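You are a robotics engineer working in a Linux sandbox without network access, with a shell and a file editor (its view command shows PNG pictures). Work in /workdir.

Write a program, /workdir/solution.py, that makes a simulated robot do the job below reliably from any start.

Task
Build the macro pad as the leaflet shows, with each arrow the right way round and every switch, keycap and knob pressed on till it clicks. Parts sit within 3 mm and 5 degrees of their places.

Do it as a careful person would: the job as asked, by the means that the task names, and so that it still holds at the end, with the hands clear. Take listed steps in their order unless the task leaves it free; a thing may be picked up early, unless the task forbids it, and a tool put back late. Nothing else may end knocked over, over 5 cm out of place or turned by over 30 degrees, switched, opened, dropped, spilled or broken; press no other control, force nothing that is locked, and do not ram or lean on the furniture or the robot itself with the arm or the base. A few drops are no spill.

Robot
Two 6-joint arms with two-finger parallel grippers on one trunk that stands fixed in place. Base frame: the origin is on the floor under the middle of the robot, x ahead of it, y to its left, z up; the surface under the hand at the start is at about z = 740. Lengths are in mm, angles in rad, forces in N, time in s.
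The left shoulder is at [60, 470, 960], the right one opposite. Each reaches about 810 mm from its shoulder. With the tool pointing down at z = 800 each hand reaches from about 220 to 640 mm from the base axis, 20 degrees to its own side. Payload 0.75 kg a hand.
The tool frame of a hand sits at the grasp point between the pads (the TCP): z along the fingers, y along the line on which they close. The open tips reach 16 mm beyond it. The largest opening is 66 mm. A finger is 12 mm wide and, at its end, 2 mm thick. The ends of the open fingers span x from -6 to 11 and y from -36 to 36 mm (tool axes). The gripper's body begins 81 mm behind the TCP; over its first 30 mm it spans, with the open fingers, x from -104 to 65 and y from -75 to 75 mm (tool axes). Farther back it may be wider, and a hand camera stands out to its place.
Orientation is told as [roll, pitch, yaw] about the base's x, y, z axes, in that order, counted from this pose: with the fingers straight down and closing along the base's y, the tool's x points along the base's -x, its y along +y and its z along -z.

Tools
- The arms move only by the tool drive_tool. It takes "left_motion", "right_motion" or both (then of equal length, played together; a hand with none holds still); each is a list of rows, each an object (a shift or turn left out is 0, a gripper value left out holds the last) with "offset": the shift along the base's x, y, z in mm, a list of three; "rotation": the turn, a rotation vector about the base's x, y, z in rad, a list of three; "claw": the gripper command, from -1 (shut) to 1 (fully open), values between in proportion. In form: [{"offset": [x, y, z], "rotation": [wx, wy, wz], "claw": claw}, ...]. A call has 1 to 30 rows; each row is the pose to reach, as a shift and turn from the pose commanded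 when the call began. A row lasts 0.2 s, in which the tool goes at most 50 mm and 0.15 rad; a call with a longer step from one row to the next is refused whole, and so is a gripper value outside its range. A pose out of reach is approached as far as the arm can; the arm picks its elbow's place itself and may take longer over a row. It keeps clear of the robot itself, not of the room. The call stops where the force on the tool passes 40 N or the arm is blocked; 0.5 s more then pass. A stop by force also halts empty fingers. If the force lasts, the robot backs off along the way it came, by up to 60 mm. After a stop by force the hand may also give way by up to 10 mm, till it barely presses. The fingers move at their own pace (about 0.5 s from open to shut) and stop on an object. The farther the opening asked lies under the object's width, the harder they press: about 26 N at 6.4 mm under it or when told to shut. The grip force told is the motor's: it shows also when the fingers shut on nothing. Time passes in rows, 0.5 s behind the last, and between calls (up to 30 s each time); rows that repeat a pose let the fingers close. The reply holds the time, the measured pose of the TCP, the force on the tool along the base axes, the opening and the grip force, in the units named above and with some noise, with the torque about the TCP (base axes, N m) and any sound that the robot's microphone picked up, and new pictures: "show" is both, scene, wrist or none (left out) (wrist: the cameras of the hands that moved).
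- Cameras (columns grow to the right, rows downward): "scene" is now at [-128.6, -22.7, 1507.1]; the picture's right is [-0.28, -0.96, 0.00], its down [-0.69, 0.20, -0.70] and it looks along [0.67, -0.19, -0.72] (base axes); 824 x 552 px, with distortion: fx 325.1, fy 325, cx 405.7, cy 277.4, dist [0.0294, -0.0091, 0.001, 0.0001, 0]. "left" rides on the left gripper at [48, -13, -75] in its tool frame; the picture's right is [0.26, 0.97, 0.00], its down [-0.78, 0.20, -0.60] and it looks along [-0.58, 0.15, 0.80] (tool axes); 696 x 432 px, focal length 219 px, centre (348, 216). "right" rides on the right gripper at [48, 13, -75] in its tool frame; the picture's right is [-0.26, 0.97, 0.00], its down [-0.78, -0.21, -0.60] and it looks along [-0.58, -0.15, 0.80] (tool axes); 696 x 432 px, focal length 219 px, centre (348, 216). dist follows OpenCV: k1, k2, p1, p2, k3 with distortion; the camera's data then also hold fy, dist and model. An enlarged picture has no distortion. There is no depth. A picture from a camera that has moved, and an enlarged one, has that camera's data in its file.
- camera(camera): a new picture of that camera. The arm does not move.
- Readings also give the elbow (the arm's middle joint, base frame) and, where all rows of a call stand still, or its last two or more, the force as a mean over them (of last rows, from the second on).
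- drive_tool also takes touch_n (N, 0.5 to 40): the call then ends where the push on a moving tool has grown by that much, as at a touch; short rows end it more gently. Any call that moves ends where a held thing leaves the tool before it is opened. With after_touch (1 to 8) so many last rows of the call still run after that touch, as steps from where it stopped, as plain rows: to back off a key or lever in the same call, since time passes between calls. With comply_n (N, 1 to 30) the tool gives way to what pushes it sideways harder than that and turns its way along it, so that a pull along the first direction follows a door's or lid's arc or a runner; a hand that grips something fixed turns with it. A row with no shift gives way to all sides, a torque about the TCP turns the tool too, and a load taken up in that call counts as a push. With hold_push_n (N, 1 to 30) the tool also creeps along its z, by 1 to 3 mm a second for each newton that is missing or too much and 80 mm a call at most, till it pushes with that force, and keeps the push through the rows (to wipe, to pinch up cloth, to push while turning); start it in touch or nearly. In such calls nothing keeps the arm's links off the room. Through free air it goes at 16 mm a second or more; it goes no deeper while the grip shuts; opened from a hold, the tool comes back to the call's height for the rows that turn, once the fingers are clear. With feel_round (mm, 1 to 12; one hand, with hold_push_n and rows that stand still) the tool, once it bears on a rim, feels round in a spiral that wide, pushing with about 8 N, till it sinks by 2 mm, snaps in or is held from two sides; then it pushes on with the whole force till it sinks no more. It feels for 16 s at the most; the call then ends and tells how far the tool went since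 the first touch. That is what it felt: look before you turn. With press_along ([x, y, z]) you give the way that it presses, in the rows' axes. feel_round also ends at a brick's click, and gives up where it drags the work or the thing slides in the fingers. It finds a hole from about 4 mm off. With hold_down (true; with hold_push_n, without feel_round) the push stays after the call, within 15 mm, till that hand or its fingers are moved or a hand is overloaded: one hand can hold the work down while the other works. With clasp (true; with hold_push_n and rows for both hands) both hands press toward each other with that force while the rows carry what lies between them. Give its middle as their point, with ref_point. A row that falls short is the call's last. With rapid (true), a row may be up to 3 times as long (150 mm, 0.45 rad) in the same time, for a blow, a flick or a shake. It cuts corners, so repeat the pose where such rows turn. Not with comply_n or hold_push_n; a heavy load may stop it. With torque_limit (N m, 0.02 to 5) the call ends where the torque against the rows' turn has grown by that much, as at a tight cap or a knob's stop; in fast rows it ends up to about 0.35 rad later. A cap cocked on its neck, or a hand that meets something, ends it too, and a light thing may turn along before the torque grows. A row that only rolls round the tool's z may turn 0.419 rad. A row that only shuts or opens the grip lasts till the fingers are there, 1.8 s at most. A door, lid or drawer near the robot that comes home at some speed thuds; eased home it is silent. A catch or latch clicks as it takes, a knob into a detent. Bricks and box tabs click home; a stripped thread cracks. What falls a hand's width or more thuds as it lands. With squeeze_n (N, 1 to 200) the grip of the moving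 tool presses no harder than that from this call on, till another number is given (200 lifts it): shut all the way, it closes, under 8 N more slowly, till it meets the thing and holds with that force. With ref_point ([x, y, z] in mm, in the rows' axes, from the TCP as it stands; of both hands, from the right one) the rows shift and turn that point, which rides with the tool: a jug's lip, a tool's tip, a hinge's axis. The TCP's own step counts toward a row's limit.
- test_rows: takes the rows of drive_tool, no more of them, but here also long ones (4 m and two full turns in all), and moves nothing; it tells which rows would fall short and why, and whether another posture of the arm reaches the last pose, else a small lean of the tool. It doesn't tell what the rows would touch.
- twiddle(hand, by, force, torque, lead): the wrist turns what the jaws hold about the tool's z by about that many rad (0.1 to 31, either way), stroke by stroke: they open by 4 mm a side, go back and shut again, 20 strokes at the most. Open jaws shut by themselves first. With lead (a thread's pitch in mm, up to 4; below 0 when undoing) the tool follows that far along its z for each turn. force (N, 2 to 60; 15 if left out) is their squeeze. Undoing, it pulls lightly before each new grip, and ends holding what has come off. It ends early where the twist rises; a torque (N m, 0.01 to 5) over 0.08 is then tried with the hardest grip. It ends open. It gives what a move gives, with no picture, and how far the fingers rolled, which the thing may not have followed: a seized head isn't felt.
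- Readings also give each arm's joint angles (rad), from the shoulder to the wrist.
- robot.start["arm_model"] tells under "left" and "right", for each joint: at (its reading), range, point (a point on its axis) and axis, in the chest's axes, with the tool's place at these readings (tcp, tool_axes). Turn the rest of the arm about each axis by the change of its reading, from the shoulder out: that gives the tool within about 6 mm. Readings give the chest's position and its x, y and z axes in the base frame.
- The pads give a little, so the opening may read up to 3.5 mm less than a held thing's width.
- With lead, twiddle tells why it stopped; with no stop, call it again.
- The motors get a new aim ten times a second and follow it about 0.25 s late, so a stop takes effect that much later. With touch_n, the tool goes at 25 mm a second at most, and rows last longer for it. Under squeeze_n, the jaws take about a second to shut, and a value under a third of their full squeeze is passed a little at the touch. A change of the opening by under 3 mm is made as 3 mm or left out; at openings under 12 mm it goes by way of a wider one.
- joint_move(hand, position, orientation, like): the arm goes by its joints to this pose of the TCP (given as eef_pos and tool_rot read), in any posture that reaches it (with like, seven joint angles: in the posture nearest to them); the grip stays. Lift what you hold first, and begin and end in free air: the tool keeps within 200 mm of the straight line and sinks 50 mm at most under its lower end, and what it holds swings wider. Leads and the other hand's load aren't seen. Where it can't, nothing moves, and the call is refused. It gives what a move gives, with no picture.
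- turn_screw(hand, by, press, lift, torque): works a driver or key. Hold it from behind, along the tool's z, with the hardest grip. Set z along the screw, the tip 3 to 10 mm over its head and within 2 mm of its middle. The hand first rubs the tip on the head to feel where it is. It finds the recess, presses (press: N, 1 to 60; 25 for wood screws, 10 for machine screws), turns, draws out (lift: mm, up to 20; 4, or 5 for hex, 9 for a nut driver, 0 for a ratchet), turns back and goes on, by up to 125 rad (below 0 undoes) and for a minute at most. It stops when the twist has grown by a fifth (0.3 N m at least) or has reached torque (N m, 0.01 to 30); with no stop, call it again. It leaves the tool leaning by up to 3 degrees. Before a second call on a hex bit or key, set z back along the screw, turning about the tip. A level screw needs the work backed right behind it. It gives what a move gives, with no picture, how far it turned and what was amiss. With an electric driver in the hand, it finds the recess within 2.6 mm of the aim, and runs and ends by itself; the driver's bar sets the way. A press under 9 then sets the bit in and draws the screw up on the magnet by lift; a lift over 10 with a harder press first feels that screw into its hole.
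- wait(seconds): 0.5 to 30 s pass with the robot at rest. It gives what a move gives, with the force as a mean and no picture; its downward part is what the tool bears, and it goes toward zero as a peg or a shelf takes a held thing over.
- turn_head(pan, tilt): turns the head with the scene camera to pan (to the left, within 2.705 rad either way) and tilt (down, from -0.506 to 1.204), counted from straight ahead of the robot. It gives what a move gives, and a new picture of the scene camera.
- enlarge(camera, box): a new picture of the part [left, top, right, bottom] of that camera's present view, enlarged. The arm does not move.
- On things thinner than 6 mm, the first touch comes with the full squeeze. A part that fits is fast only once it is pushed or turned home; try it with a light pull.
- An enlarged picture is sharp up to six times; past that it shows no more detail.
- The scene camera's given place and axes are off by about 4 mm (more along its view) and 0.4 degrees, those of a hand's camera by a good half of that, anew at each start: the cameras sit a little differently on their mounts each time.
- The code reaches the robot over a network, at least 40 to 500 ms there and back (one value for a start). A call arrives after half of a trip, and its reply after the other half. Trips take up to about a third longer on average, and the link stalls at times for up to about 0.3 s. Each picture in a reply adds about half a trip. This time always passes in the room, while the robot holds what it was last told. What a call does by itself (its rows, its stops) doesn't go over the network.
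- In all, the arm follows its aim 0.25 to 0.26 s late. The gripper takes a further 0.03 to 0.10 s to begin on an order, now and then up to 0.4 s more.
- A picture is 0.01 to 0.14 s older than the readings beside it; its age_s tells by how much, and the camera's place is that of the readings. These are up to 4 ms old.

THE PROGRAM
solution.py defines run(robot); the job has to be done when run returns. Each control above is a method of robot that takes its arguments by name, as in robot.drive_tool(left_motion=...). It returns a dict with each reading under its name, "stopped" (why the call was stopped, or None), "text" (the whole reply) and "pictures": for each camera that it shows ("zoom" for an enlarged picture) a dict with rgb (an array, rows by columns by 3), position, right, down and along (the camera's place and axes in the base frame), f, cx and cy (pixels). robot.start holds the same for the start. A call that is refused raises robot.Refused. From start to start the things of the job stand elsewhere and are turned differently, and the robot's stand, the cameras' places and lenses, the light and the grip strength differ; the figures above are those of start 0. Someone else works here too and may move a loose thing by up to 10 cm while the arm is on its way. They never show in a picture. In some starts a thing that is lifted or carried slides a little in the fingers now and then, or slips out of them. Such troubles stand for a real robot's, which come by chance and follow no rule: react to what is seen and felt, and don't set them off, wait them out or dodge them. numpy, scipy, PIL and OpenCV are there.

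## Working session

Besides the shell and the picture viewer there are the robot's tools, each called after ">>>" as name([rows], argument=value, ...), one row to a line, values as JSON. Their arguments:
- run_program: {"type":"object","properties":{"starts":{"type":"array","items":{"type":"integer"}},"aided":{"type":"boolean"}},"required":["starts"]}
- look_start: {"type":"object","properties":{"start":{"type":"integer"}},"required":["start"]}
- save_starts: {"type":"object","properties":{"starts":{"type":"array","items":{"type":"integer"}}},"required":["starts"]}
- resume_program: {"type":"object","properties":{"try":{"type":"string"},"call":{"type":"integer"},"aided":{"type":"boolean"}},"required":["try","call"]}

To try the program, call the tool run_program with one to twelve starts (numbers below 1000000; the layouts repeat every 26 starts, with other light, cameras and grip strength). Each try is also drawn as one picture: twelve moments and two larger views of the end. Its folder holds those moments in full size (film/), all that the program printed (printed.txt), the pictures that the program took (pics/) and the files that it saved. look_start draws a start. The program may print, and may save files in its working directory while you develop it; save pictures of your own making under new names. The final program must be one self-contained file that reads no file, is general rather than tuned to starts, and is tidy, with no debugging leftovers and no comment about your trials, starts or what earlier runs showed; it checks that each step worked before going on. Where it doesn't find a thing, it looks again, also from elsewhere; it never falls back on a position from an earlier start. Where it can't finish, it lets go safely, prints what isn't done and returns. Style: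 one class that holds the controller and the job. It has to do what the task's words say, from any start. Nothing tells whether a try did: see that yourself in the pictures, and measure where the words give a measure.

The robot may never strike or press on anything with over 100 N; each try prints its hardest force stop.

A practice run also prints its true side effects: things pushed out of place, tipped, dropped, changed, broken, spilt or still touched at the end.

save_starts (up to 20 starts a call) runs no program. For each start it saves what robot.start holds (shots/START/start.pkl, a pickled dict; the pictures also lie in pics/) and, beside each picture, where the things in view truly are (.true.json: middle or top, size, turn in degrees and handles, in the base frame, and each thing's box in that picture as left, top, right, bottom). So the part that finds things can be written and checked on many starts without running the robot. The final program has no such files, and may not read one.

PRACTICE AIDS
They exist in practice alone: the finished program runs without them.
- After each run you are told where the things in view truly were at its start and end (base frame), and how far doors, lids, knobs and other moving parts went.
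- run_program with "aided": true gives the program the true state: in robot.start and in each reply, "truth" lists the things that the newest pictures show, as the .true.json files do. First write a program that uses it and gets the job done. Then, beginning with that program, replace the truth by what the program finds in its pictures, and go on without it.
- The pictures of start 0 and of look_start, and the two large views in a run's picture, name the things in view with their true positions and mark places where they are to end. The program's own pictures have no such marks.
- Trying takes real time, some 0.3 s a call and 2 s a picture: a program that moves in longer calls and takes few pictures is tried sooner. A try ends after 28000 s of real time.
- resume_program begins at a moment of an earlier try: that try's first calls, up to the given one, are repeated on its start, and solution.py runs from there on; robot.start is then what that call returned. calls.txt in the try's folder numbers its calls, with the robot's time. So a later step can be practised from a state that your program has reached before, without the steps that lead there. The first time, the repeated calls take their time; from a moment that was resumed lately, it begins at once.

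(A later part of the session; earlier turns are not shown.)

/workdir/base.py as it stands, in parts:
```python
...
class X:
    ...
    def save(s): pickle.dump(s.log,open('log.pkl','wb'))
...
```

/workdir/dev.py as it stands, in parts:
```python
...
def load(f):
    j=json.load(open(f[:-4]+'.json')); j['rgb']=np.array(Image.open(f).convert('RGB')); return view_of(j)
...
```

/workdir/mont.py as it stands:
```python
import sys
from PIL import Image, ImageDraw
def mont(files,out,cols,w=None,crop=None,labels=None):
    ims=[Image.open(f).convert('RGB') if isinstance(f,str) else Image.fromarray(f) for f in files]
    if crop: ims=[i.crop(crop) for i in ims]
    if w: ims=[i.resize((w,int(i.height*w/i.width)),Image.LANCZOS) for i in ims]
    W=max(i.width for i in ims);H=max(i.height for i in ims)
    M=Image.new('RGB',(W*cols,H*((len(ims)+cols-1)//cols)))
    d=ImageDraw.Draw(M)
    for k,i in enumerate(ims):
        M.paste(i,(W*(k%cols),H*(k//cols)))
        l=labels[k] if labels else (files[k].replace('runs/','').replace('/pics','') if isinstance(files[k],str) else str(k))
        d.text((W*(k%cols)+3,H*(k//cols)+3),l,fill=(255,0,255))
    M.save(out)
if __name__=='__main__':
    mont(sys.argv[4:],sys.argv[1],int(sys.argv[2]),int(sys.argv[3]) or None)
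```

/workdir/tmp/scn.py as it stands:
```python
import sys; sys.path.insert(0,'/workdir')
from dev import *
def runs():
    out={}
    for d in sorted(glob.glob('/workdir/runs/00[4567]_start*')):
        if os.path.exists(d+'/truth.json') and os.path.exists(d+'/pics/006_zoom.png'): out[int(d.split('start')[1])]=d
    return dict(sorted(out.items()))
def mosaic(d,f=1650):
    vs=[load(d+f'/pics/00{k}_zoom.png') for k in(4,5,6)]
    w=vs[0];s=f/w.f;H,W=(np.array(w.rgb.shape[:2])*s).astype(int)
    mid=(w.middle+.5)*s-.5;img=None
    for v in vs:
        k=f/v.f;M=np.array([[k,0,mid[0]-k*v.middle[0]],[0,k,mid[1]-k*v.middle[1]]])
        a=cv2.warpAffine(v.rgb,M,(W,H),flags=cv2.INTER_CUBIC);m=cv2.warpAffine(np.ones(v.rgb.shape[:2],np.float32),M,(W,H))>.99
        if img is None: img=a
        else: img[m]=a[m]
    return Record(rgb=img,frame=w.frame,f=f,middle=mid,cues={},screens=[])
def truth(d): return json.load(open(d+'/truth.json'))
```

```bash
cd /workdir; cat src/e_scene.py; cat src/c_fit.py
```

```text
# ---------------------------------------------------------------- finding things on the bench

BENCH_CORNER, BENCH_CELLS, CELL = np.array([220.0, -480.0]), (340, 480), 2.0


def bench_points(cells, height):
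    cells = np.asarray(cells, float)
    return np.concatenate([BENCH_CORNER + CELL * cells, np.full(cells.shape[:-1] + (1,), height)], -1)


def bench_cells(points):
    cells = np.clip(np.rint((points[..., :2] - BENCH_CORNER) / CELL), 0, np.subtract(BENCH_CELLS, 1)).astype(int)
    return cells[..., 0], cells[..., 1]


def bench_pixels(view, height):
    return project(view, bench_points(np.moveaxis(np.indices(BENCH_CELLS), 0, -1), height)).astype(np.float32)


def disc(radius):
    return cv2.getStructuringElement(cv2.MORPH_ELLIPSE, (2 * round(radius / CELL) + 1,) * 2)


def grown(mask, radius):
    return cv2.dilate(mask.astype(np.uint8), disc(radius)) > 0


def share_within(mask, radius, beyond=0):
    """For each cell, the share of the mask in a disc or a ring round it."""
    window = disc(radius).astype(np.float32)
    if beyond:
        window -= np.pad(disc(beyond), (len(window) - len(disc(beyond))) // 2)
    return cv2.filter2D(mask.astype(np.float32), -1, window / window.sum(), borderType=cv2.BORDER_CONSTANT)


def bench_map(view, height):
    """A view laid out from above on a level: its tints, its brightness against the wood's, and where it shows wood."""
    pixels = bench_pixels(view, height)
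    logs = cv2.remap(cue_image(view, 0, 1.3), pixels, None, cv2.INTER_LINEAR)
    seen = inside(view, pixels, 2) & (logs[..., 1] > 2.7)
    tint = logs[..., ::2] - logs[..., 1:2]
    wooden = seen & (norm(tint - (0.15, -0.26)) < 0.15)
    offset, light = tint - np.median(tint[wooden], 0), logs[..., 1] - np.median(logs[wooden, 1])
    wooden = seen & (offset[..., 1] > -0.3) & (offset[..., 1] < 0.14) & (np.abs(offset[..., 0]) < 0.2) & (light > -0.9)
    redness = share_within(np.where(wooden, offset @ (1, 0.45), 0), 6) / np.maximum(share_within(wooden, 6), 0.3)
    return Record(tint=tint, light=light, seen=seen, wood=wooden, bare=wooden & (redness < 0.035), height=height)


def tinted(bench, name, radius):
    return bench.seen & (norm(bench.tint - TINTS[name]) < radius)


def peaks_of(bench, merit, least, count, apart):
    peaks = []
    while len(peaks) < count and merit.max() > least:
        row, column = np.unravel_index(merit.argmax(), merit.shape)
        peaks.append((bench_points((row, column), bench.height), merit.max()))
        cv2.circle(merit, (int(column), int(row)), int(apart / CELL), 0, -1)
    return peaks


def small_leads(bench, thing, known):
    """Places where the colours of a small part show, with bare bench or known things round them."""
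    grey = tinted(bench, "grey", 0.14) & (bench.light < 0.2) & ~bench.wood
    stems = share_within(bench.seen & (bench.tint[..., 0] > 0.42) & (bench.tint[..., 1] > -0.45), 4)
    if thing.kind == "switch":
        merit = share_within(grey, 8) * np.minimum(8 * cv2.dilate(stems, disc(6)), 1)
    elif thing.name == "silver":
        merit = share_within(grey, 8) * (cv2.dilate(stems, disc(6)) < 0.03)
    else:
        merit = share_within(tinted(bench, thing.name, 0.3), 8)
    return peaks_of(bench, merit * (share_within(bench.wood | known, 26, 18) > 0.65) * ~known, 0.3, 12, 14)


def large_leads(bench, thing):
    """Middles and directions at which a large part's outline holds its colour, and what lies round it does not."""
    if thing.kind == "plate":
        mask = tinted(bench, "grey", 0.12) & (bench.light > 0.1)
    else:
        mask = tinted(bench, thing.kind, 0.24)
    window, yaws, merits = CELL * (np.moveaxis(np.indices((101, 101)), 0, -1) - 50), np.arange(24) * np.pi / 24, []
    for yaw in yaws:
        depth = np.min(thing.boxes[0, 3:5] - np.abs(window @ flat(0, 0, 0, yaw)[:2, :2]), -1)
        within, around = (depth > 0) & ((depth < 8) | (thing.kind != "case")), np.abs(depth + 14) < 4
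        weights = within / within.sum() - 2 * around / around.sum()
        merits.append(cv2.filter2D(mask.astype(np.float32), -1, weights, borderType=cv2.BORDER_CONSTANT))
    best, merit = yaws[np.argmax(merits, 0)], np.max(merits, 0)
    peaks = peaks_of(bench, merit, max(0.6 * merit.max(), 0.15), 12, 36)
    return [(place, best[bench_cells(place)]) for place, _ in peaks]


def fit_on_level(view, shape, starts, reach, spread, keep):
    """The best fit near any of some poses, all of one height, that may be `reach` mm off."""
    scale, height = view.f / norm(starts[0][:3, 3] - view.frame[:3, 3]), starts[0][2, 3]
    results = [Record(frame=starts[0], score=0.0)]
    for start in search(view, shape, starts, reach * scale, int(1 + reach * scale / 15), keep):
        start[:3, 3] = on_level(view, project(view, start[:3, 3]), height)
        results.append(fit([view], shape, start, spread, (8, 5, 3) if reach * scale > 15 else (5, 3)))
    return max(results, key=lambda found: found.score)


def fit_small(view, thing, place, merit):
    """The best sighting of a small part at a lead of some merit."""
    starts = [flat(*place[:2], TABLE, yaw) for yaw in np.arange(0, 2 * np.pi / thing.symmetry - 0.01, np.pi / 8)]
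    part = cropped(view, place + block(50, 50, -10, 10), 8)
    found = fit_on_level(part, thing.shape, starts, 7, [5, 5, 0.1, 0.002, 0.002, 0.3], 6)
    found.score *= min(1.0, 0.3 + merit)
    return found


def fit_large(view, thing, place, yaw):
    """The best sighting at a lead of the case, which stands on the bench, or of a part that may lie on something."""
    if thing.kind == "case":
        spread = [9, 9, 0.1, 0.002, 0.002, 0.1]
        starts = [flat(*place[:2], TABLE, yaw + skew) for skew in np.linspace(-0.2, 0.2, 9)]
    else:
        spread = [9, 9, 5, 0.2, 0.2, 0.1]
        starts = [flat(*place, yaw + skew) @ pose(turn=(roll, pitch, 0))
                  for skew in np.linspace(-0.16, 0.16, 5) for roll in (-0.3, 0, 0.3) for pitch in (-0.18, 0, 0.18)]
    part = cropped(view, place + block(190, 190, -15, 25), 8)
    return max((fit_on_level(part, thing.shape, [start @ flat(0, 0, 0, turn) for start in starts], 16, spread, 4)
                for turn in (0, np.pi)), key=lambda found: found.score)


def distinct(sightings):
    """The sightings that are not of the same thing, the best first."""
    kept = []
    for found in sorted(sightings, key=lambda found: -found.score):
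        if all(norm(gap(found.frame, other.frame)[:3]) > 12 for other in kept):
            kept.append(found)
    return kept


def covered(view, height, bodies):
    """The cells of a level that these bodies (sets of points) hide in a view, with a margin."""
    mask = np.zeros(view.rgb.shape[:2], np.uint8)
    for points in bodies:
        cv2.fillConvexPoly(mask, cv2.convexHull(project(view, points).astype(np.int32)), 1)
    return cv2.remap(mask, bench_pixels(view, height), None, cv2.INTER_NEAREST) > 0


def clutter_of(bench, known, eye):
    """A guess at the height of all that is neither bare bench nor a part, from how much of the bench it hides."""
    other = (~bench.bare & ~grown(known, 4)).astype(np.uint8)
    wooden = cv2.morphologyEx(other & bench.wood, cv2.MORPH_OPEN, disc(4))
    other = cv2.morphologyEx(cv2.morphologyEx(other & ~bench.wood, cv2.MORPH_OPEN, np.ones((2, 2))), cv2.MORPH_CLOSE, disc(4))
    other, cells = other > 0, np.moveaxis(np.indices(BENCH_CELLS), 0, -1)
    solid, utmost = other & bench.seen, np.zeros(BENCH_CELLS)
    for height in range(5, 200, 5):
        ray = bench_points(cells, TABLE + height) - eye
        solid &= (other & bench.seen)[bench_cells(eye + ray * (eye[2] - TABLE) / (eye[2] - TABLE - height))]
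        utmost += 5 * solid
    runs = np.cumsum((~other).ravel("F") | (np.arange(other.size) % len(other) == 0)).reshape(other.shape, order="F")
    peaks = np.zeros(runs.max() + 1)
    np.maximum.at(peaks, runs, utmost)
    heights = np.maximum(np.minimum(0.5 * peaks[runs], utmost), 12) * other
    return np.maximum(heights, 18 * grown(wooden, 10)).astype(np.float32)


# ---------------------------------------------------------------- pictures and edge fitting

def view_of(picture):
    frame = np.eye(4)
    frame[:3, :3] = Rotation.from_matrix(np.c_[picture["right"], picture["down"], picture["along"]]).as_matrix()
    frame[:3, 3] = picture["position"]
    return Record(rgb=np.asarray(picture["rgb"]), frame=frame, f=float(picture["f"]),
                  middle=np.array([picture["cx"], picture["cy"]]) - 0.5, cues={}, screens=[])


def project(view, points):
    local = (np.asarray(points, float) - view.frame[:3, 3]) @ view.frame[:3, :3]
    return view.f * local[..., :2] / np.maximum(local[..., 2:], 1.0) + view.middle


def rays(view, pixels):
    pixels = np.asarray(pixels, float)
    return np.concatenate([(pixels - view.middle) / view.f, np.ones_like(pixels[..., :1])], -1) @ view.frame[:3, :3].T


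def cropped(view, points, margin):
    """The part of a view round some points, with a margin in pixels."""
    pixels, size = project(view, points), np.array(view.rgb.shape[1::-1])
    left, top = np.clip(pixels.min(0) - margin, 0, size - 16).astype(int)
    right, bottom = np.clip(pixels.max(0) + margin, (left + 16, top + 16), size).astype(int)
    return Record(**{**vars(view), "rgb": view.rgb[top:bottom, left:right], "middle": view.middle - (left, top), "cues": {}})


def stitched(views):
    """One view from several enlarged pictures of a camera that stood still."""
    f = min(view.f for view in views)
    spans = [(np.array([(0, 0), view.rgb.shape[1::-1]]) - view.middle) * f / view.f for view in views]
    middle = -np.min(spans, (0, 1))
    width, height = (np.max(spans, (0, 1)) + middle).astype(int)
    rgb = np.zeros((height, width, 3), np.uint8)
    for view in views:
        warp = np.c_[f / view.f * np.eye(2), middle - f / view.f * view.middle]
        cv2.warpAffine(view.rgb, warp, (width, height), rgb, borderMode=cv2.BORDER_TRANSPARENT)
    return Record(rgb=rgb, frame=views[0].frame, f=f, middle=middle, cues={}, screens=[])


def on_level(view, pixels, height):
    ray = rays(view, pixels)
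    return view.frame[:3, 3] + ray * ((height - view.frame[2, 3]) / np.minimum(ray[..., 2:], -1e-3))


def inside(view, pixels, margin=0):
    rows, columns = view.rgb.shape[:2]
    return np.all((pixels >= margin) & (pixels <= [columns - 1 - margin, rows - 1 - margin]), axis=-1)


def hidden(points, eye, solids):
    """Which points are screened from the eye by one of the convex solids (given by their planes)."""
    result = np.zeros(len(points), bool)
    for planes in solids:
        start = points @ planes[:, :3].T + planes[:, 3]
        slope = (planes[:, :3] @ eye + planes[:, 3]) - start
        cross = -start / np.where(np.abs(slope) < 1e-9, 1e-9, slope)
        enter = np.where(slope < 0, cross, 0).max(1)
        leave = np.where(slope >= 0, cross, 1).min(1)
        result |= np.maximum(enter, 0) < leave
    return result


def beside_screens(view, points, normals, offsets):
    """Which edges, at so many pixels along the normals from some points, touch something that stands in front."""
    eye = view.frame[:3, 3]
    per_pixel = normals @ view.frame[:3, :2].T * ((points - eye) @ view.frame[:3, 2:3]) / view.f
    return np.any([hidden(points + (offsets + side) * per_pixel, eye, view.screens) for side in (-2.5, 2.5)], 0)


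def edge_points(view, shape, frame, spacing):
    """Visible points on a shape's edges, about `spacing` pixels apart; an edge's cue is higher on its left."""
    world = apply(frame, shape.corners)
    pixels = project(view, world)
    chains = [(shape.lines[:, :2], shape.lines[:, 2])] if len(shape.lines) else []
    for members, cue in shape.outlines:
        ring = members[cv2.convexHull(pixels[members].astype(np.float32), clockwise=True, returnPoints=False)[:, 0]]
        chains.append((np.c_[ring, np.roll(ring, -1)], np.full(len(ring), cue)))
    ends, cues = (np.concatenate(column) for column in zip(*chains))
    along = pixels[ends[:, 1]] - pixels[ends[:, 0]]
    length = np.minimum(norm(along), 2000)
    total = np.cumsum(length)
    marks = np.arange(spacing / 2, total[-1], spacing)
    which = np.searchsorted(total, marks)
    share = 1 - (total[which] - marks) / length[which]
    ends, cues, along = ends[which], cues[which], along[which]
    local = shape.corners[ends[:, 0]] * (1 - share[:, None]) + shape.corners[ends[:, 1]] * share[:, None]
    world = apply(frame, local)
    eye = view.frame[:3, 3]
    keep = inside(view, project(view, world), 3) & ((world - eye) @ view.frame[:3, 2] > 20)
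    keep[keep] = ~hidden(local[keep], apply(inverse(frame), eye), shape.solids)
    normal = np.c_[along[:, 1], -along[:, 0]] / norm(along)[:, None]
    keep[keep] = ~beside_screens(view, world[keep], normal[keep], 0.0)
    return Record(local=local[keep], normal=normal[keep], cues=cues[keep], ends=ends[keep], share=share[keep])


def cue_image(view, cue, blur):
    """The picture as one cue sees it, in logarithmic units so that the light's strength drops out."""
    name = CUES[cue]
    if (name, blur) not in view.cues:
        smooth = cv2.GaussianBlur(view.rgb.astype(np.float32), (0, 0), blur)
        view.cues[name, blur] = cue_value(name, np.log(smooth + 14))
    return view.cues[name, blur]


def cue_value(name, logs):
    if name == "any":
        return logs
    if name in CAP_TINTS:
        tint = np.stack([logs[..., 0] - logs[..., 1], logs[..., 2] - logs[..., 1]], -1)
        return -np.minimum(norm(tint - np.float32(CAP_TINTS[name])), 0.9)
    return logs @ np.float32(CUE_WEIGHTS[name])


def responses(view, pixels, normal, cues, offsets, blur):
    """Edge strength at the given offsets along each point's normal."""
    result = np.zeros((len(pixels), len(offsets)), np.float32)
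    tangent = np.c_[-normal[:, 1], normal[:, 0]]
    half = max(1.0, blur)
    for cue in np.unique(cues):
        group = cues == cue
        image = cue_image(view, cue, blur)

        def profile(shift):
            line = pixels[group, None] + (offsets + shift)[None, :, None] * normal[group, None]
            spots = [(line + side * tangent[group, None]).astype(np.float32) for side in (-1.5 * half, 0, 1.5 * half)]
            return sum(cv2.remap(image, spot, None, cv2.INTER_LINEAR, borderMode=cv2.BORDER_REPLICATE)
                       for spot in spots) / 3

        if CUES[cue] == "stripe":
            wide = 1.5 * half + 1
            result[group] = profile(0) - np.maximum(profile(wide), profile(-wide))
        elif CUES[cue] == "any":
            result[group] = 0.6 * norm(profile(half) - profile(-half))
        else:
            result[group] = profile(half) - profile(-half)
    return result


def find_edges(view, shape, frame, reach, spacing):
    """For each visible edge point, the four best edges of the picture within `reach` pixels along its normal."""
    points = edge_points(view, shape, frame, spacing)
    points.pixels = project(view, apply(frame, points.local))
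    blur = 0.8 if reach < 7 else 1.5
    step = blur / 1.6
    offsets = step * np.arange(-int(reach / step) - 1, int(reach / step) + 2)
    strength = responses(view, points.pixels, points.normal, points.cues, offsets, blur)
    before, here, after = strength[:, :-2], strength[:, 1:-1], strength[:, 2:]
    peaks = np.where((here >= before) & (here > after) & (here > 0.02), here, 0)
    fine = offsets[1:-1] + step * 0.5 * (after - before) / np.maximum(2 * here - before - after, 1e-6)
    best = np.argsort(-peaks, axis=1)[:, :4]
    peaks, fine = np.take_along_axis(peaks, best, 1), np.take_along_axis(fine, best, 1)
    which = np.nonzero(peaks)[0]
    peaks[peaks > 0] *= ~beside_screens(view, apply(frame, points.local[which]), points.normal[which], fine[peaks > 0, None])
    points.offsets = np.where(peaks > 0, fine, 99.0)
    points.merit = peaks / (peaks + 0.08) * np.sqrt(peaks / peaks.max(1, initial=1e-6, keepdims=True))
    return points


def match(view, points, frame, width):
    """Distance of each point to the edge that suits it best, and a weight that fades with that distance."""
    shift = np.sum((project(view, apply(frame, points.local)) - points.pixels) * points.normal, 1)
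    misses = points.offsets - shift[:, None]
    weights = points.merit / (1 + (misses / width) ** 2) ** 2
    best = np.argmax(weights, 1)[:, None]
    return np.take_along_axis(misses, best, 1)[:, 0], np.take_along_axis(weights, best, 1)[:, 0]


def pixel_slopes(view, points, frame):
    """How each point moves along its normal with a shift and a turn of the frame."""
    world = apply(frame, points.local)
    local = (world - view.frame[:3, 3]) @ view.frame[:3, :3]
    depth = local[:, 2:]
    slope = np.c_[points.normal, -np.sum(points.normal * local[:, :2] / depth, 1)] * view.f / depth
    slope = slope @ view.frame[:3, :3].T
    return np.c_[slope, np.cross(world - frame[:3, 3], slope)]


def fit(views, shape, start, spread, reaches=(12, 6, 3), prior=None):
    """Refines a pose on the edges in some views. `spread` is the prior's covariance, or its six deviations."""
    spread = np.asarray(spread, float)
    stiffness = np.linalg.inv(spread) if spread.ndim == 2 else np.diag(spread ** -2.0)
    prior = start if prior is None else prior
    frame, system = start, stiffness
    for reach in reaches:
        found = [find_edges(view, shape, frame, reach, 4.0) for view in views]
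        for width in np.geomspace(reach / 2, max(reach / 5, 0.9), 5):
            system, pull = stiffness.copy(), stiffness @ gap(frame, prior)
            for view, points in zip(views, found):
                miss, weight = match(view, points, frame, width)
                slopes = pixel_slopes(view, points, frame)
                weighted = slopes.T * (weight / (4 + 2 * width ** 2))
                system += weighted @ slopes
                pull += weighted @ miss
            frame = moved(frame, np.linalg.solve(system, pull))
    weights = np.concatenate([match(view, points, frame, 2.0)[1] for view, points in zip(views, found)])
    return Record(frame=frame, score=float(weights.mean()) if len(weights) > 12 else 0.0, count=len(weights),
                  firmness=system - stiffness, pull=stiffness @ gap(prior, frame))


def search(view, shape, starts, reach, coarse=3, keep=3):
    """Slides the edges of each starting pose over the picture; gives the best few poses, shifted sideways."""
    small = shrunk(view, coarse)
    span = int(reach / coarse) + 1
    size = 2 * span + 1
    results = []
    for start in starts:
        points = edge_points(small, shape, start, 3.0)
        if len(points.cues) < 12:
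            continue
        pixels = np.rint(project(small, apply(start, points.local))).astype(int)
        sectors = np.rint(np.arctan2(points.normal[:, 1], points.normal[:, 0]) * 8 / np.pi).astype(int) % 16
        votes = np.zeros((size, size), np.float32)
        for (column, row), cue, sector in zip(pixels, points.cues, sectors):
            votes += edge_map(small, cue, sector, span)[row:row + size, column:column + size]
        _, top, _, spot = cv2.minMaxLoc(votes)
        depth = (start[:3, 3] - view.frame[:3, 3]) @ view.frame[:3, 2]
        shift = view.frame[:3, :2] @ (np.array(spot) - span) * depth / small.f
        results.append((top / (len(pixels) + 10), moved(start, shift)))
    return [frame for _, frame in sorted(results, key=lambda result: -result[0])[:keep]]


def shrunk(view, factor):
    if ("shrunk", factor) not in view.cues:
        rgb = cv2.resize(view.rgb, None, fx=1 / factor, fy=1 / factor, interpolation=cv2.INTER_AREA)
        view.cues["shrunk", factor] = Record(rgb=rgb, frame=view.frame, f=view.f / factor, cues={},
                                             middle=(view.middle + 0.5) / factor - 0.5)
    small = view.cues["shrunk", factor]
    small.screens = view.screens
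    return small


def edge_map(view, cue, sector, border):
    """How well each pixel suits an edge of this cue whose normal points into one of 16 sectors."""
    key = ("map", cue, sector, border)
    if key not in view.cues:
        image = cue_image(view, cue, 0.7)
        right, down = np.cos(sector * np.pi / 8), np.sin(sector * np.pi / 8)
        slope_right, slope_down = (cv2.Sobel(image, cv2.CV_32F, *order) / 4 for order in ((1, 0), (0, 1)))
        across, along = right * slope_right + down * slope_down, right * slope_down - down * slope_right
        if CUES[cue] == "any":
            strength = 0.6 * (norm(across) - norm(along))
        elif CUES[cue] == "stripe":
            strength = 2 * (image - cv2.GaussianBlur(image, (0, 0), 2))
        else:
            strength = across - np.abs(along)
        strength = np.maximum(strength, 0)
        merit = cv2.GaussianBlur(cv2.dilate(strength / (strength + 0.15), np.ones((2, 2))), (0, 0), 0.7)
        view.cues[key] = np.pad(merit.astype(np.float32), border)
    return view.cues[key]
```

```bash
cd /workdir; cat src/a_geom.py src/b_shapes.py; cat ed.py dev.py tmp/det2.py
```

```text
"""Builds the macro pad of the leaflet: board, plate, six switches, six keycaps, two knobs.

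Lengths are in mm, angles in rad. A pose is a 4 x 4 matrix. A part's frame has its origin in the middle of its
underside, x to the leaflet's right, y to the leaflet's back and z up.
"""
import itertools

import cv2
import numpy as np
from scipy.ndimage import maximum_filter1d
from scipy.spatial import ConvexHull
from scipy.spatial.transform import Rotation

TABLE = 740.0
UP = np.array([0.0, 0.0, 1.0])
DOWNWARD = np.diag([-1.0, 1.0, -1.0, 1.0])


class Record:
    """Some named values."""

    def __init__(self, **values):
        vars(self).update(values)


# ---------------------------------------------------------------- poses

def pose(place=(0, 0, 0), turn=(0, 0, 0)):
    matrix = np.eye(4)
    matrix[:3, :3] = cv2.Rodrigues(np.asarray(turn, float))[0]
    matrix[:3, 3] = place
    return matrix


def flat(x, y, z, yaw=0.0):
    return pose((x, y, z), (0, 0, yaw))


def inverse(matrix):
    result = np.eye(4)
    result[:3, :3] = matrix[:3, :3].T
    result[:3, 3] = -matrix[:3, :3].T @ matrix[:3, 3]
    return result


def apply(matrix, points):
    return np.asarray(points, float) @ matrix[:3, :3].T + matrix[:3, 3]


def turn_of(matrix):
    return Rotation.from_matrix(matrix[:3, :3]).as_rotvec()


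def yaw_of(matrix):
    return np.arctan2(matrix[1, 0] - matrix[0, 1], matrix[0, 0] + matrix[1, 1])


def tilt_of(matrix):
    return np.arccos(np.clip(matrix[2, 2], -1, 1))


def gap(start, end):
    """Shift and turn, along the base axes, that lead from one pose to another."""
    return np.r_[end[:3, 3] - start[:3, 3], turn_of(end[:3, :3] @ start[:3, :3].T)]


def moved(matrix, step):
    """The pose after a shift and a turn about its own origin, both along the base axes."""
    result = pose(turn=step[3:] if len(step) > 3 else (0, 0, 0)) @ matrix
    result[:3, 3] = matrix[:3, 3] + step[:3]
    return result


def raised(matrix, height):
    return moved(matrix, height * UP)


def lever(offset):
    """Turns a small shift and turn of one point of a body into those of another point, this far away."""
    result = np.eye(6)
    result[:3, 3:] = np.cross(offset, np.eye(3))
    return result


def wrap(angle, period=2 * np.pi):
    return (angle + period / 2) % period - period / 2


def norm(vectors):
    return np.linalg.norm(vectors, axis=-1)


def unit(vectors):
    return vectors / norm(vectors)[..., None]


# ---------------------------------------------------------------- shapes of the parts and the fingers

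CAP_TINTS = {"red": (1.12, -0.13), "orange": (0.61, -0.82), "yellow": (0.19, -1.42),
             "green": (-0.67, -0.59), "blue": (-0.38, 0.54), "purple": (0.4, 0.63)}
TINTS = {**CAP_TINTS, "gold": (0.24, -0.76), "case": (-0.19, 0.31), "board": (-0.6, -0.38), "grey": (0.04, -0.03)}
CUE_WEIGHTS = {"white": (0, 0.3, 0.7), "dark": (-0.4, -0.4, -0.2), "light": (0.3, 0.3, 0.4), "stem": (1.4, -0.7, -0.7),
               "navy": (-1, 0, 1), "board": (-1, 1, 0), "stripe": (0.7, 0, 0.3), "gold": (0.5, 0.5, -1)}
CUES = ["any", *CUE_WEIGHTS, *CAP_TINTS]

CAP_MARKS = {"red": "dot", "orange": np.pi / 2, "yellow": "square", "green": np.pi, "blue": -np.pi / 2, "purple": 0.0}
KEY_SPOTS = [(x, y) for y in (13.5, -13.5) for x in (-46.0, -21.0, 4.0)]
KNOB_SPOTS = {"gold": (40.0, 13.5), "silver": (40.0, -13.5)}
CASE_FLOOR, CASE_RIM, BOARD_TOP, CAP_SEAT, KNOB_SEAT = 11.9, 20.6, 13.9, 23.3, 21.1
FINGERTIP = 16.0


def rectangle(width, depth, z, x=0.0, y=0.0):
    return np.array([[x + sx * width / 2, y + sy * depth / 2, z] for sx, sy in ((-1, -1), (1, -1), (1, 1), (-1, 1))])


def block(width, depth, bottom, top, x=0.0, y=0.0):
    return np.r_[rectangle(width, depth, bottom, x, y), rectangle(width, depth, top, x, y)]


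def circle(radius, z, x=0.0, y=0.0, count=32):
    angles = np.arange(count) * 2 * np.pi / count
    return np.c_[x + radius * np.cos(angles), y + radius * np.sin(angles), np.full(count, z)]


def rounded(width, radius, z):
    angles = np.arange(4)[:, None] * np.pi / 2 + np.linspace(0, np.pi / 2, 4)
    middles = (width / 2 - radius) * np.array([[1, 1], [-1, 1], [-1, -1], [1, -1]])
    rim = middles[:, None] + radius * np.stack([np.cos(angles), np.sin(angles)], -1)
    return np.c_[rim.reshape(-1, 2), np.full(16, z)]


def planes_of(corners, margin=-0.12):
    planes = np.unique(ConvexHull(corners).equations.round(4), axis=0)
    return planes - [0, 0, 0, margin]


def placed(solids, frame):
    back = inverse(frame)
    return [planes @ back for planes in solids]


def make_shape(solids=(), outlines=(), loops=(), strokes=()):
    """Solids screen what is behind them; outlines of convex bodies, closed loops and open strokes are the edges."""
    corners, lines, hulls = [], [], []
    for kind, items in (("outline", outlines), ("loop", loops), ("stroke", strokes)):
        for points, cue in items:
            members = np.arange(len(points)) + len(corners)
            corners.extend(points)
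            if kind == "outline":
                hulls.append((members, CUES.index(cue)))
            else:
                pairs = list(zip(members, np.roll(members, -1)))
                lines.extend((a, b, CUES.index(cue)) for a, b in (pairs if kind == "loop" else pairs[:-1]))
    return Record(corners=np.array(corners, float), lines=np.array(lines, int).reshape(-1, 3), outlines=hulls,
                  solids=[planes_of(points) for points in solids])


def combined(members):
    """One shape from several, each given with its pose."""
    whole = Record(corners=np.zeros((0, 3)), lines=np.zeros((0, 3), int), outlines=[], solids=[])
    for shape, frame in members:
        first = len(whole.corners)
        whole.corners = np.r_[whole.corners, apply(frame, shape.corners)]
        whole.lines = np.r_[whole.lines, shape.lines + [first, first, 0]]
        whole.outlines += [(ring + first, cue) for ring, cue in shape.outlines]
        whole.solids += placed(shape.solids, frame)
    return whole


def plate_shape():
    body = block(124, 56, 0, 5)
    holes = [rectangle(14.5, 14.5, 5, *spot) for spot in KEY_SPOTS]
    holes += [rectangle(14, 14, 5, *spot) for spot in KNOB_SPOTS.values()]
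    return make_shape([body], [], [(body[4:], "white")] + [(hole[::-1], "white") for hole in holes])


def board_shape():
    body = block(124, 56, 0, 2)
    cans = [block(12, 12, 2, 7, *spot) for spot in KNOB_SPOTS.values()]
    shafts = [np.r_[circle(3, 2, *spot, 12), circle(3, 18.6, *spot, 12)] for spot in KNOB_SPOTS.values()]
    return make_shape([body] + cans + shafts, [(body, "board")] + [(shaft, "any") for shaft in shafts],
                      [(rectangle(14, 14, 2, *spot), "stripe") for spot in KEY_SPOTS]
                      + [(can[4:], "any") for can in cans] + [(shaft[12:], "any") for shaft in shafts])


def case_shape():
    long, wide, x, y, bevel, notch = 69.3, 35.3, 62.3, 28.3, 2.0, 15.0
    floor, rim, low = CASE_FLOOR, CASE_RIM, CASE_RIM - bevel
    bar = block(59.4, 4.5, 0, floor, 0, -wide - 2.25)
    solids = [block(2 * long, 2 * wide, 0, floor), bar]
    lines = []
    strokes = [([[notch, wide, floor], [-notch, wide, floor]], "navy"),
               ([[-notch, -wide, floor], [notch, -wide, floor]], "navy")]
    for sx in (1, -1):
        end = ((long, floor), (long, rim), (x + bevel, rim), (x, low), (x, floor))
        side = ((wide, floor), (wide, rim), (y + bevel, rim), (y, low), (y, floor))
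        solids.append(np.array([[sx * a, b, z] for b in (-wide, wide) for a, z in end]))
        lines += [[[sx * a, -b, z], [sx * a, b, z]] for (a, z), (b, _) in zip(end[1:], side[1:])]
        strokes.append((sx * np.array([[long, -wide, 0], [long, wide, 0], [-long, wide, 0]]), "dark"))
        for sy in (1, -1):
            solids.append(np.array([[sx * a, sy * b, z] for a in (notch, long) for b, z in side]))
            lines += [[[sx * notch, sy * b, z] for b, z in side], [[sx * long, sy * wide, z] for z in (0, rim)]]
            lines += [[[sx * notch, sy * b, z], [sx * a, sy * b, z]]
                      for a, b, z in ((long, wide, rim), (x, y, low), (x, y, floor))]
    return make_shape(solids, [(bar, "gold")], [], strokes + [(line, "any") for line in lines])


def switch_shape():
    foot = np.r_[rounded(13.8, 0.5, 0.15), rounded(13.8, 0.5, 5)]
    flange = block(15.4, 15.4, 5.1, 6.4)
    housing = np.r_[rounded(13.2, 1, 6.4), rounded(13.4, 1, 10.2), rounded(12.6, 0.7, 11.05), rounded(11.5, 0.05, 11.4)]
    stem = [block(3.9, 1.1, 11.4, 15), block(1.1, 3.9, 11.4, 15)]
    return make_shape([foot, flange, housing] + stem,
                      [(foot, "dark"), (flange, "dark"), (housing, "any")] + [(bar, "stem") for bar in stem])


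def cap_shape(colour):
    top, mark = 11.4, CAP_MARKS[colour]
    body = np.r_[rounded(18.2, 2.6, 0), rounded(18, 2.6, 2.4), rounded(15.8, 2.4, top - 0.6), rounded(14, 1.5, top)]
    if mark == "dot":
        loop = (circle(3.4, top), "white")
    elif mark == "square":
        loop = (rectangle(6.1, 6.1, top), "dark")
    else:
        base = 0.6 * abs(np.sin(mark)) - 4.05
        loop = (apply(flat(0, 0, top, mark), [[3.95, 0, 0], [base, 4.35, 0], [base, -4.35, 0]]), "white")
    return make_shape([body], [(body, colour)], [loop])


def knob_shape():
    body = np.r_[circle(9.5, 0), circle(9.5, 14.9), circle(9.3, 15.4), circle(8.8, 15.6)]
    return make_shape([body], [(body, "any")], [(body[-32:], "any")])


def finger_points(points, side, opening):
    """Points of a finger, given as x, depth behind its tip's gripping edge and z, in the tool frame."""
    return np.asarray(points, float) * [1, side, 1] + [0, side * opening / 2, 0]


def fingertips_shape(opening):
    rim = [[-8.4, 2.0, -4], [-1.4, 0, 16], [8.5, 0, 16], [8.5, 1.4, 16], [12.7, 10.1, -4]]
    return make_shape(strokes=[(finger_points(rim, side, opening), "any") for side in (1, -1)])


def finger_solids(opening, margin):
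    wedge = [[x, depth, z] for z, xs, depths in ((16, (-1.4, 8.5), (0, 1.4)), (-39, (-20.6, 20), (5.5, 24)))
             for x in xs for depth in depths]
    root = [[x, depth, z] for x, z in ((-24, -39), (20, -39), (27, -45), (28, -54), (20, -90), (-18, -90))
            for depth in (6.2, 27)]
    return [planes_of(finger_points(part, side, opening), margin) for side in (1, -1) for part in (wedge, root)]
def sub(path,a,b,n=1):
    s=open(path).read(); assert s.count(a)>=1,(path,a); open(path,'w').write(s.replace(a,b,n))
def between(path,a,b,new):
    s=open(path).read(); i=s.index(a); j=len(s) if b is None else s.index(b,i+1); open(path,'w').write(s[:i]+new+s[j:])
import json,glob,pickle,os,sys,numpy as np,cv2
from PIL import Image
from mont import mont
np.set_printoptions(precision=3,suppress=True,linewidth=170)
for _f in sorted(glob.glob('/workdir/src/[a-l]_*.py')): exec(compile(open(_f).read(),_f,'exec'))
def load(f):
    j=json.load(open(f[:-4]+'.json')); j['rgb']=np.array(Image.open(f).convert('RGB')); return view_of(j)
def draw(view,shape,frame,img=None,col=(0,255,255),sp=5):
    img=view.rgb.copy() if img is None else img
    p=edge_points(view,shape,frame,sp)
    for u in project(view,apply(frame,p.local)): cv2.circle(img,(int(u[0]*16),int(u[1]*16)),12,col,-1,cv2.LINE_AA,4)
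    return img
def run_data(run):
    calls=[int(l.split()[0]) for l in open(run+'/calls.txt') if 'enlarge' in l and l[0].isdigit()]
    pics=dict(zip(calls,sorted(glob.glob(run+'/pics/*_zoom.png'),key=lambda f:int(os.path.basename(f).split('_')[0]))))
    T={};F={}
    if os.path.exists(run+'/truth.jsonl'):
        for l in open(run+'/truth.jsonl'): n,t=json.loads(l);T[n]=t
    for l in open(run+'/fits.jsonl'): r=json.loads(l);F.setdefault(r[0],[]).append(r[1:])
    return pics,F,T
import types;_m=types.ModuleType('padmod');_m.Record=Record;Record.__module__='padmod';sys.modules['padmod']=_m
# survey on saved scenes of runs, with the state of the checkpoint before it
import sys,time;sys.path.insert(0,'/workdir')
from dev import *
for _f in sorted(glob.glob('/workdir/src/[m-z]_*.py')): pass
exec(compile(''.join(open(f).read() for f in sorted(glob.glob('/workdir/src/[m-z]_*.py'))),'core','exec'))
class B(MacroPadBuilder):
    def adopt(s,view,things,sightings):
        s.msg+=f' {things[0].name[:3]}:'+','.join(f'{int(100*f.score)}' for f in sightings[max(len(things)-1,0):len(things)+1]);super().adopt(view,things,sightings)
def builder(n=7):
    s=B(Record(start=pickle.load(open(f'/workdir/shots/{n}/start.pkl','rb'))));s.msg='';return s
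def scene(run,n):
    f=f'{run}/scene_{n:04d}';fr,ff,mid=pickle.load(open(f+'.pkl','rb'));return Record(rgb=np.ascontiguousarray(cv2.imread(f+'.jpg')[...,::-1]),frame=fr,told=fr,f=ff,middle=mid,cues={},screens=[])
if __name__=='__main__':
  for a in sys.argv[1:]:
    run,*ns=a.split(',');run='runs/'+run;_,_,T=run_data(run)
    for n in [int(x) for x in ns] or [int(f[-8:-4]) for f in sorted(glob.glob(run+'/scene_*.jpg'))]:
        s=builder();cks=[f for f in sorted(glob.glob(run+'/ck_*.ck')) if int(f[-7:-3])>=n] or sorted(glob.glob(run+'/ck_*.ck'))[-1:]
        old=pickle.load(open(cks[0],'rb'))
        for t,o in zip(s.things,old['things']):
            if o.seated: s.count_in(t)
        v=scene(run,n);v.eye=s.head;s.place_view(v);t0=time.time();s.find_things(v)
        print(run[-7:],n,f'{time.time()-t0:.0f}s',s.msg,'MISSING',[t.name for t in s.missing()],None if s.pad.frame is None else (s.pad.frame[:2,3].round(),round(np.degrees(yaw_of(s.pad.frame)))),[(t['centre'][:2],t['yaw']) for t in T.get(n,[]) if 'case' in t['name']])
```

```bash
cd /workdir
python3 - <<'E'
import json,numpy as np
T=[json.loads(l) for l in open('/workdir/runs/037_start38/truth.jsonl')]
last=None
for n,t in T:
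    for x in t:
        if 'rest' in x['name'] and 'pad' in x['name']:
            k=(x['name'],tuple(np.round(x['centre'])),x.get('turn'),x.get('size'))
            if last is None: last={}
            if x['name'] not in last or np.abs(np.subtract(last[x['name']],k[1])).max()>3: print(n,k);last[x['name']]=k[1]
print([ (x['name'],x['centre']) for x in T[0][1]])
E
grep -E "^\[" runs/037_start38/log.txt | head -20 | cut -c1-170
```

```text
[('macro pad case', [535.0, 1.0, 750.0]), ('keypad circuit board', [414.0, 39.0, 749.0]), ('switch plate', [306.0, -40.0, 756.0]), ('key switch', [349.0, 262.0, 748.0]), ('red keycap', [538.0, -97.0, 746.0]), ('key switch', [451.0, 95.0, 748.0]), ('orange keycap', [424.0, -91.0, 746.0]), ('key switch', [451.0, 136.0, 748.0]), ('yellow keycap', [609.0, -119.0, 746.0]), ('key switch', [610.0, 171.0, 748.0]), ('green keycap', [466.0, -92.0, 746.0]), ('key switch', [446.0, 265.0, 748.0]), ('blue keycap', [369.0, -81.0, 746.0]), ('key switch', [487.0, 130.0, 748.0]), ('purple keycap', [387.0, -118.0, 746.0]), ('gold knob', [624.0, 241.0, 748.0])]
[11 10s] survey missing []
[26 59s] take board left 17 -0.45 cost 3.9 at [411.  39. 736.] 91 tilt 1 stop None
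[44 95s] laid board [-0.5  0.   0.4 -0.6  0.2  0. ] True
[52 103s] survey missing []
[52 103s] station 40.6 stay [163.4] pad [532.  -2.] -170 cpu 3
[52 103s] take case left 0 -0.45 cost 40.6 at [532.  -2. 740.] -170 tilt 0 stop (array([389.,  16.]), 110)
[63 139s] take plate left 1 0.0 cost 4.1 at [303. -39. 755.] -94 tilt 0 stop None
[83 186s] laid plate [-0.3  0.3 -0.1  0.1  0.2 -0.1] True
[91 194s] survey missing ['switch']
[91 194s] station 33.8 stay [32.7] pad [396.  19.] 114 cpu 3
[91 194s] take switch left 0 -0.15 cost 1.6 at [449.  96. 740.] -3 tilt 0 stop None
[99 222s] feel switch old
[109 240s] feel switch span 551 q [ 0.94  0.91  1.06  0.07  1.01 -0.23] tilt 0.15 (3.5, 2)
[119 259s] feel switch span 545 q [ 0.94  0.89  1.1   0.08  0.98 -0.26] tilt 0.16 (5, 3)
[129 278s] feel switch span 541 q [ 0.94  0.88  1.13  0.09  0.97 -0.28] tilt 0.16 (5, 1.2)
[139 297s] feel switch span 539 q [ 0.95  0.87  1.15  0.09  0.96 -0.3 ] tilt 0.16 ()
[149 317s] feel switch span 537 q [ 0.95  0.86  1.16  0.1   0.96 -0.32] tilt 0.15 ()
[155 333s] pressed switch True
[158 338s] station 34.8 stay [29.7] pad [384.  28.] 109 cpu 3
[158 338s] take switch left 0 -0.15 cost 1.3 at [445. 266. 740.] 64 tilt 0 stop None
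```

```bash
cd /workdir; ls runs/037_start38 | grep -v "^fit_\|^ck_"; ls runs/037_start38/film; tail -12 runs/037_start38/printed.txt | cut -c1-250; python3 - <<'E'
from mont import mont
import inspect;print(inspect.signature(mont))
from PIL import Image
import glob
f=sorted(glob.glob('/workdir/runs/037_start38/scene_*.jpg'));print(f)
ims=[Image.open(x) for x in (f[0],f[2],f[-1])];print(ims[0].size)
w,h=ims[0].size
o=Image.new('RGB',(1500,1000))
for i,im in enumerate(ims): o.paste(im.crop((w*.25,h*.25,w*.75,h)).resize((750,500)),(750*(i%2),500*(i//2)))
o.save('/workdir/tmp/m.png')
E
```

```text
calls.txt
film
film.png
fits.jsonl
log.txt
pics
printed.txt
scene_0011.jpg
scene_0011.pkl
scene_0052.jpg
scene_0052.pkl
scene_0091.jpg
scene_0091.pkl
scene_0251.jpg
scene_0251.pkl
scene_0421.jpg
scene_0421.pkl
scene_0983.jpg
scene_0983.pkl
solution.py
trials.jsonl
truth.jsonl
00_0s.png
01_53s.png
02_145s.png
03_235s.png
04_366s.png
05_675s.png
06_834s.png
07_1124s.png
08_1388s.png
09_1712s.png
10_2266s.png
11_2399s.png
Trouble: the switch does not find its seat
Trouble: the switch does not find its seat
Trouble: the seat of the silver is out of reach
real 3498
(files, out, cols, w=None, crop=None, labels=None)
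['/workdir/runs/037_start38/scene_0011.jpg', '/workdir/runs/037_start38/scene_0052.jpg', '/workdir/runs/037_start38/scene_0091.jpg', '/workdir/runs/037_start38/scene_0251.jpg', '/workdir/runs/037_start38/scene_0421.jpg', '/workdir/runs/037_start38/scene_0983.jpg']
(2404, 1072)
```

View /workdir/tmp/m.png

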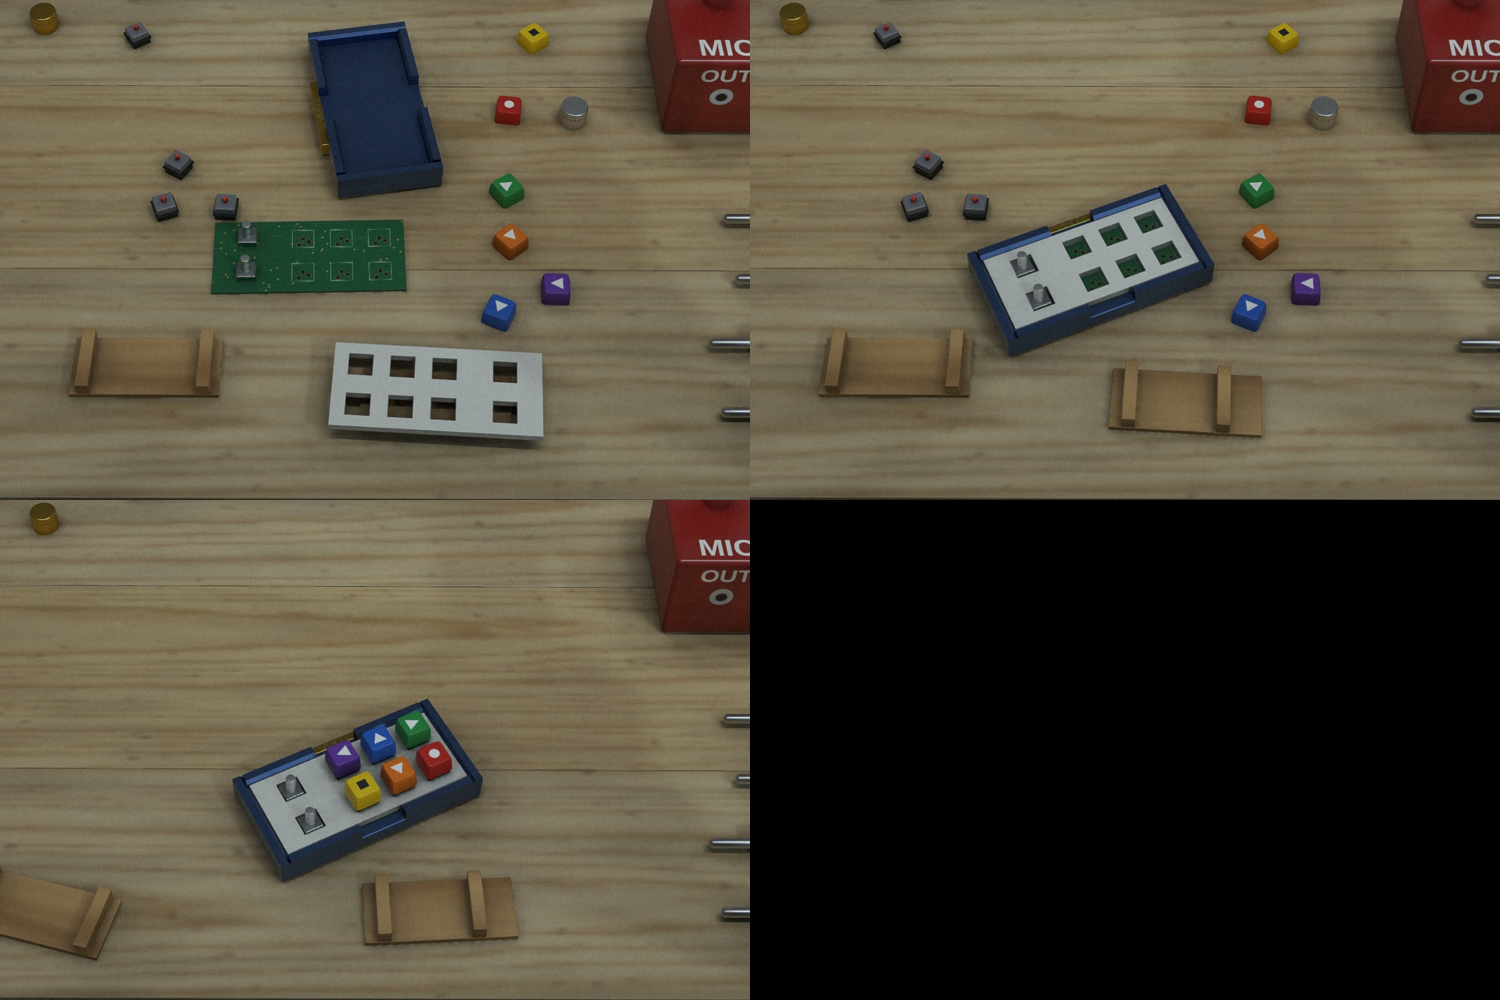

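```bash
cd /workdir; cp -r src src_v8; python3 - <<'E'
import pickle,numpy as np
s=pickle.load(open('shots/7/start.pkl','rb'));print(np.round(s['arm_model']['left']['range'],2).tolist())
E
cat tmp/all.py | head -40; python3 tmp/det2.py 037_start38,91 037_start35 2>&1 | cut -c1-260
```

```text
[[-3.05, 3.05], [-1.82, 1.22], [0.0, 0.0], [0.03, 3.11], [-3.05, 3.05], [-1.83, 2.2], [-3.05, 3.05]]
# survey of all layouts from the old zooms -> tmp/all.pkl ; then pick costs
import sys,time;sys.path.insert(0,'/workdir/tmp')
from det2 import *
import scn
R=scn.runs();FR=pickle.load(open('/workdir/tmp/scn_frames.pkl','rb'))
def state(n):
    s=builder(n);v=scn.mosaic(R[n]);v=Record(rgb=v.rgb,frame=FR[n],told=FR[n],f=v.f,middle=v.middle,cues={},screens=[],eye=s.head)
    s.park=lambda h:None;s.scene_view=lambda:(s.place_view(v),v)[1];s.survey();return s,v
if __name__=='__main__':
    out={}
    for n in [int(a) for a in sys.argv[1:]] or R:
        s,v=state(n);out[n]=([t.frame for t in s.things],s.clutter,s.front)
        print(n,'missing',[t.name for t in s.missing()],[(t.name,t.frame[:2,3].round().tolist(),round(s.pick_costs(t).min(),1)) for t in s.lying() if s.pick_costs(t).min()>6],flush=True)
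    pickle.dump(out,open('/workdir/tmp/all.pkl','wb'))
start38 91 3s  cas:64 swi:59 red:69,34 ora:72 yel:64,27 gre:76,27 blu:75,35 pur:73 gol:72 sil:56,27 MISSING [] (array([397.,  19.]), 114) [([400.0, 20.0], 114.0)]
start35 11 5s  pla:85,34 boa:72,40 cas:57 swi: red:76,35 ora:72,23 yel:67,28 gre:73,28 blu:77,35 pur:72 gol:72 sil:56,46 MISSING ['switch', 'switch'] (array([517., -12.]), 76) [([521.0, -11.0], 76.0)]
start35 45 5s  pla:85,34 boa:73,47 cas:69 swi: red:80,37 ora:77,24 yel:69,31 gre:77,30 blu:79,35 pur:76 gol:73 sil:56,37 MISSING ['switch'] (array([520., -11.]), 76) [([521.0, -11.0], 76.0)]
start35 95 5s  pla:85,33 cas:60 swi:62 red:79,41 ora:76,27 yel:70,30 gre:77,30 blu:80,36 pur:76 gol:73 sil:55,36 MISSING [] (array([455., -19.]), 24) [([455.0, -21.0], 24.0)]
start35 125 3s  cas:67 swi:62 red:79,37 ora:77,24 yel:70,31 gre:78,29 blu:80,36 pur:77 gol:73 sil:55,44 MISSING [] (array([455., -20.]), 24) [([455.0, -21.0], 24.0)]
start35 312 3s  cas:70 swi: red:79,38 ora:76,28 yel:69,30 gre:78,30 blu:79,36 pur:77 gol:73,23 sil:55,46 MISSING ['switch'] (array([441., -33.]), 16) [([440.0, -35.0], 16.0)]
start35 364 3s  cas:68 swi: red:80,40 ora:77,26 yel:70,30 gre:78,31 blu:80,37 pur:77 gol:74 sil:55,43 MISSING ['switch'] (array([435., -42.]), 12) [([434.0, -44.0], 12.0)]
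start35 556 3s  cas:67 swi:15 red:79,38 ora:77,24 yel:70,31 gre:78,29 blu:80,36 pur:77 gol:73 sil:54,37 MISSING ['switch'] (array([429., -39.]), 8) [([426.0, -40.0], 9.0)]
```

```bash
cd /workdir; grep "adopt switch" runs/037_start38/log.txt | cut -c1-220; grep -h "survey missing" runs/037_start*/log.txt runs/035*/log.txt | grep -v "\[\]$" | sed 's/.*missing//' | sort | uniq -c
```

```text
   adopt switch 6 [(0.65, 619.0, 175.0), (0.65, 358.0, 266.0), (0.65, 460.0, 140.0), (0.62, 496.0, 134.0), (np.float32(0.61), 460.0, 99.0), (0.6, 455.0, 269.0)]
   adopt switch 6 [(0.66, 347.0, 263.0), (0.65, 448.0, 96.0), (0.65, 607.0, 171.0), (0.63, 448.0, 136.0), (0.61, 484.0, 130.0), (0.6, 444.0, 266.0)]
   adopt switch 6 [(0.66, 348.0, 263.0), (0.65, 449.0, 96.0), (0.64, 608.0, 171.0), (0.6, 485.0, 131.0), (0.6, 445.0, 266.0), (0.44, 446.0, 136.0)]
   adopt switch 4 [(0.66, 348.0, 263.0), (0.64, 608.0, 171.0), (0.64, 449.0, 137.0), (0.62, 485.0, 131.0)]
   adopt switch 3 [(0.65, 348.0, 264.0), (0.64, 608.0, 172.0), (0.62, 444.0, 56.0)]
     15  ['case', 'gold']
     43  ['case']
     12  ['orange']
      4  ['silver']
      3  ['switch', 'switch', 'switch']
      4  ['switch', 'switch']
      6  ['switch']
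```

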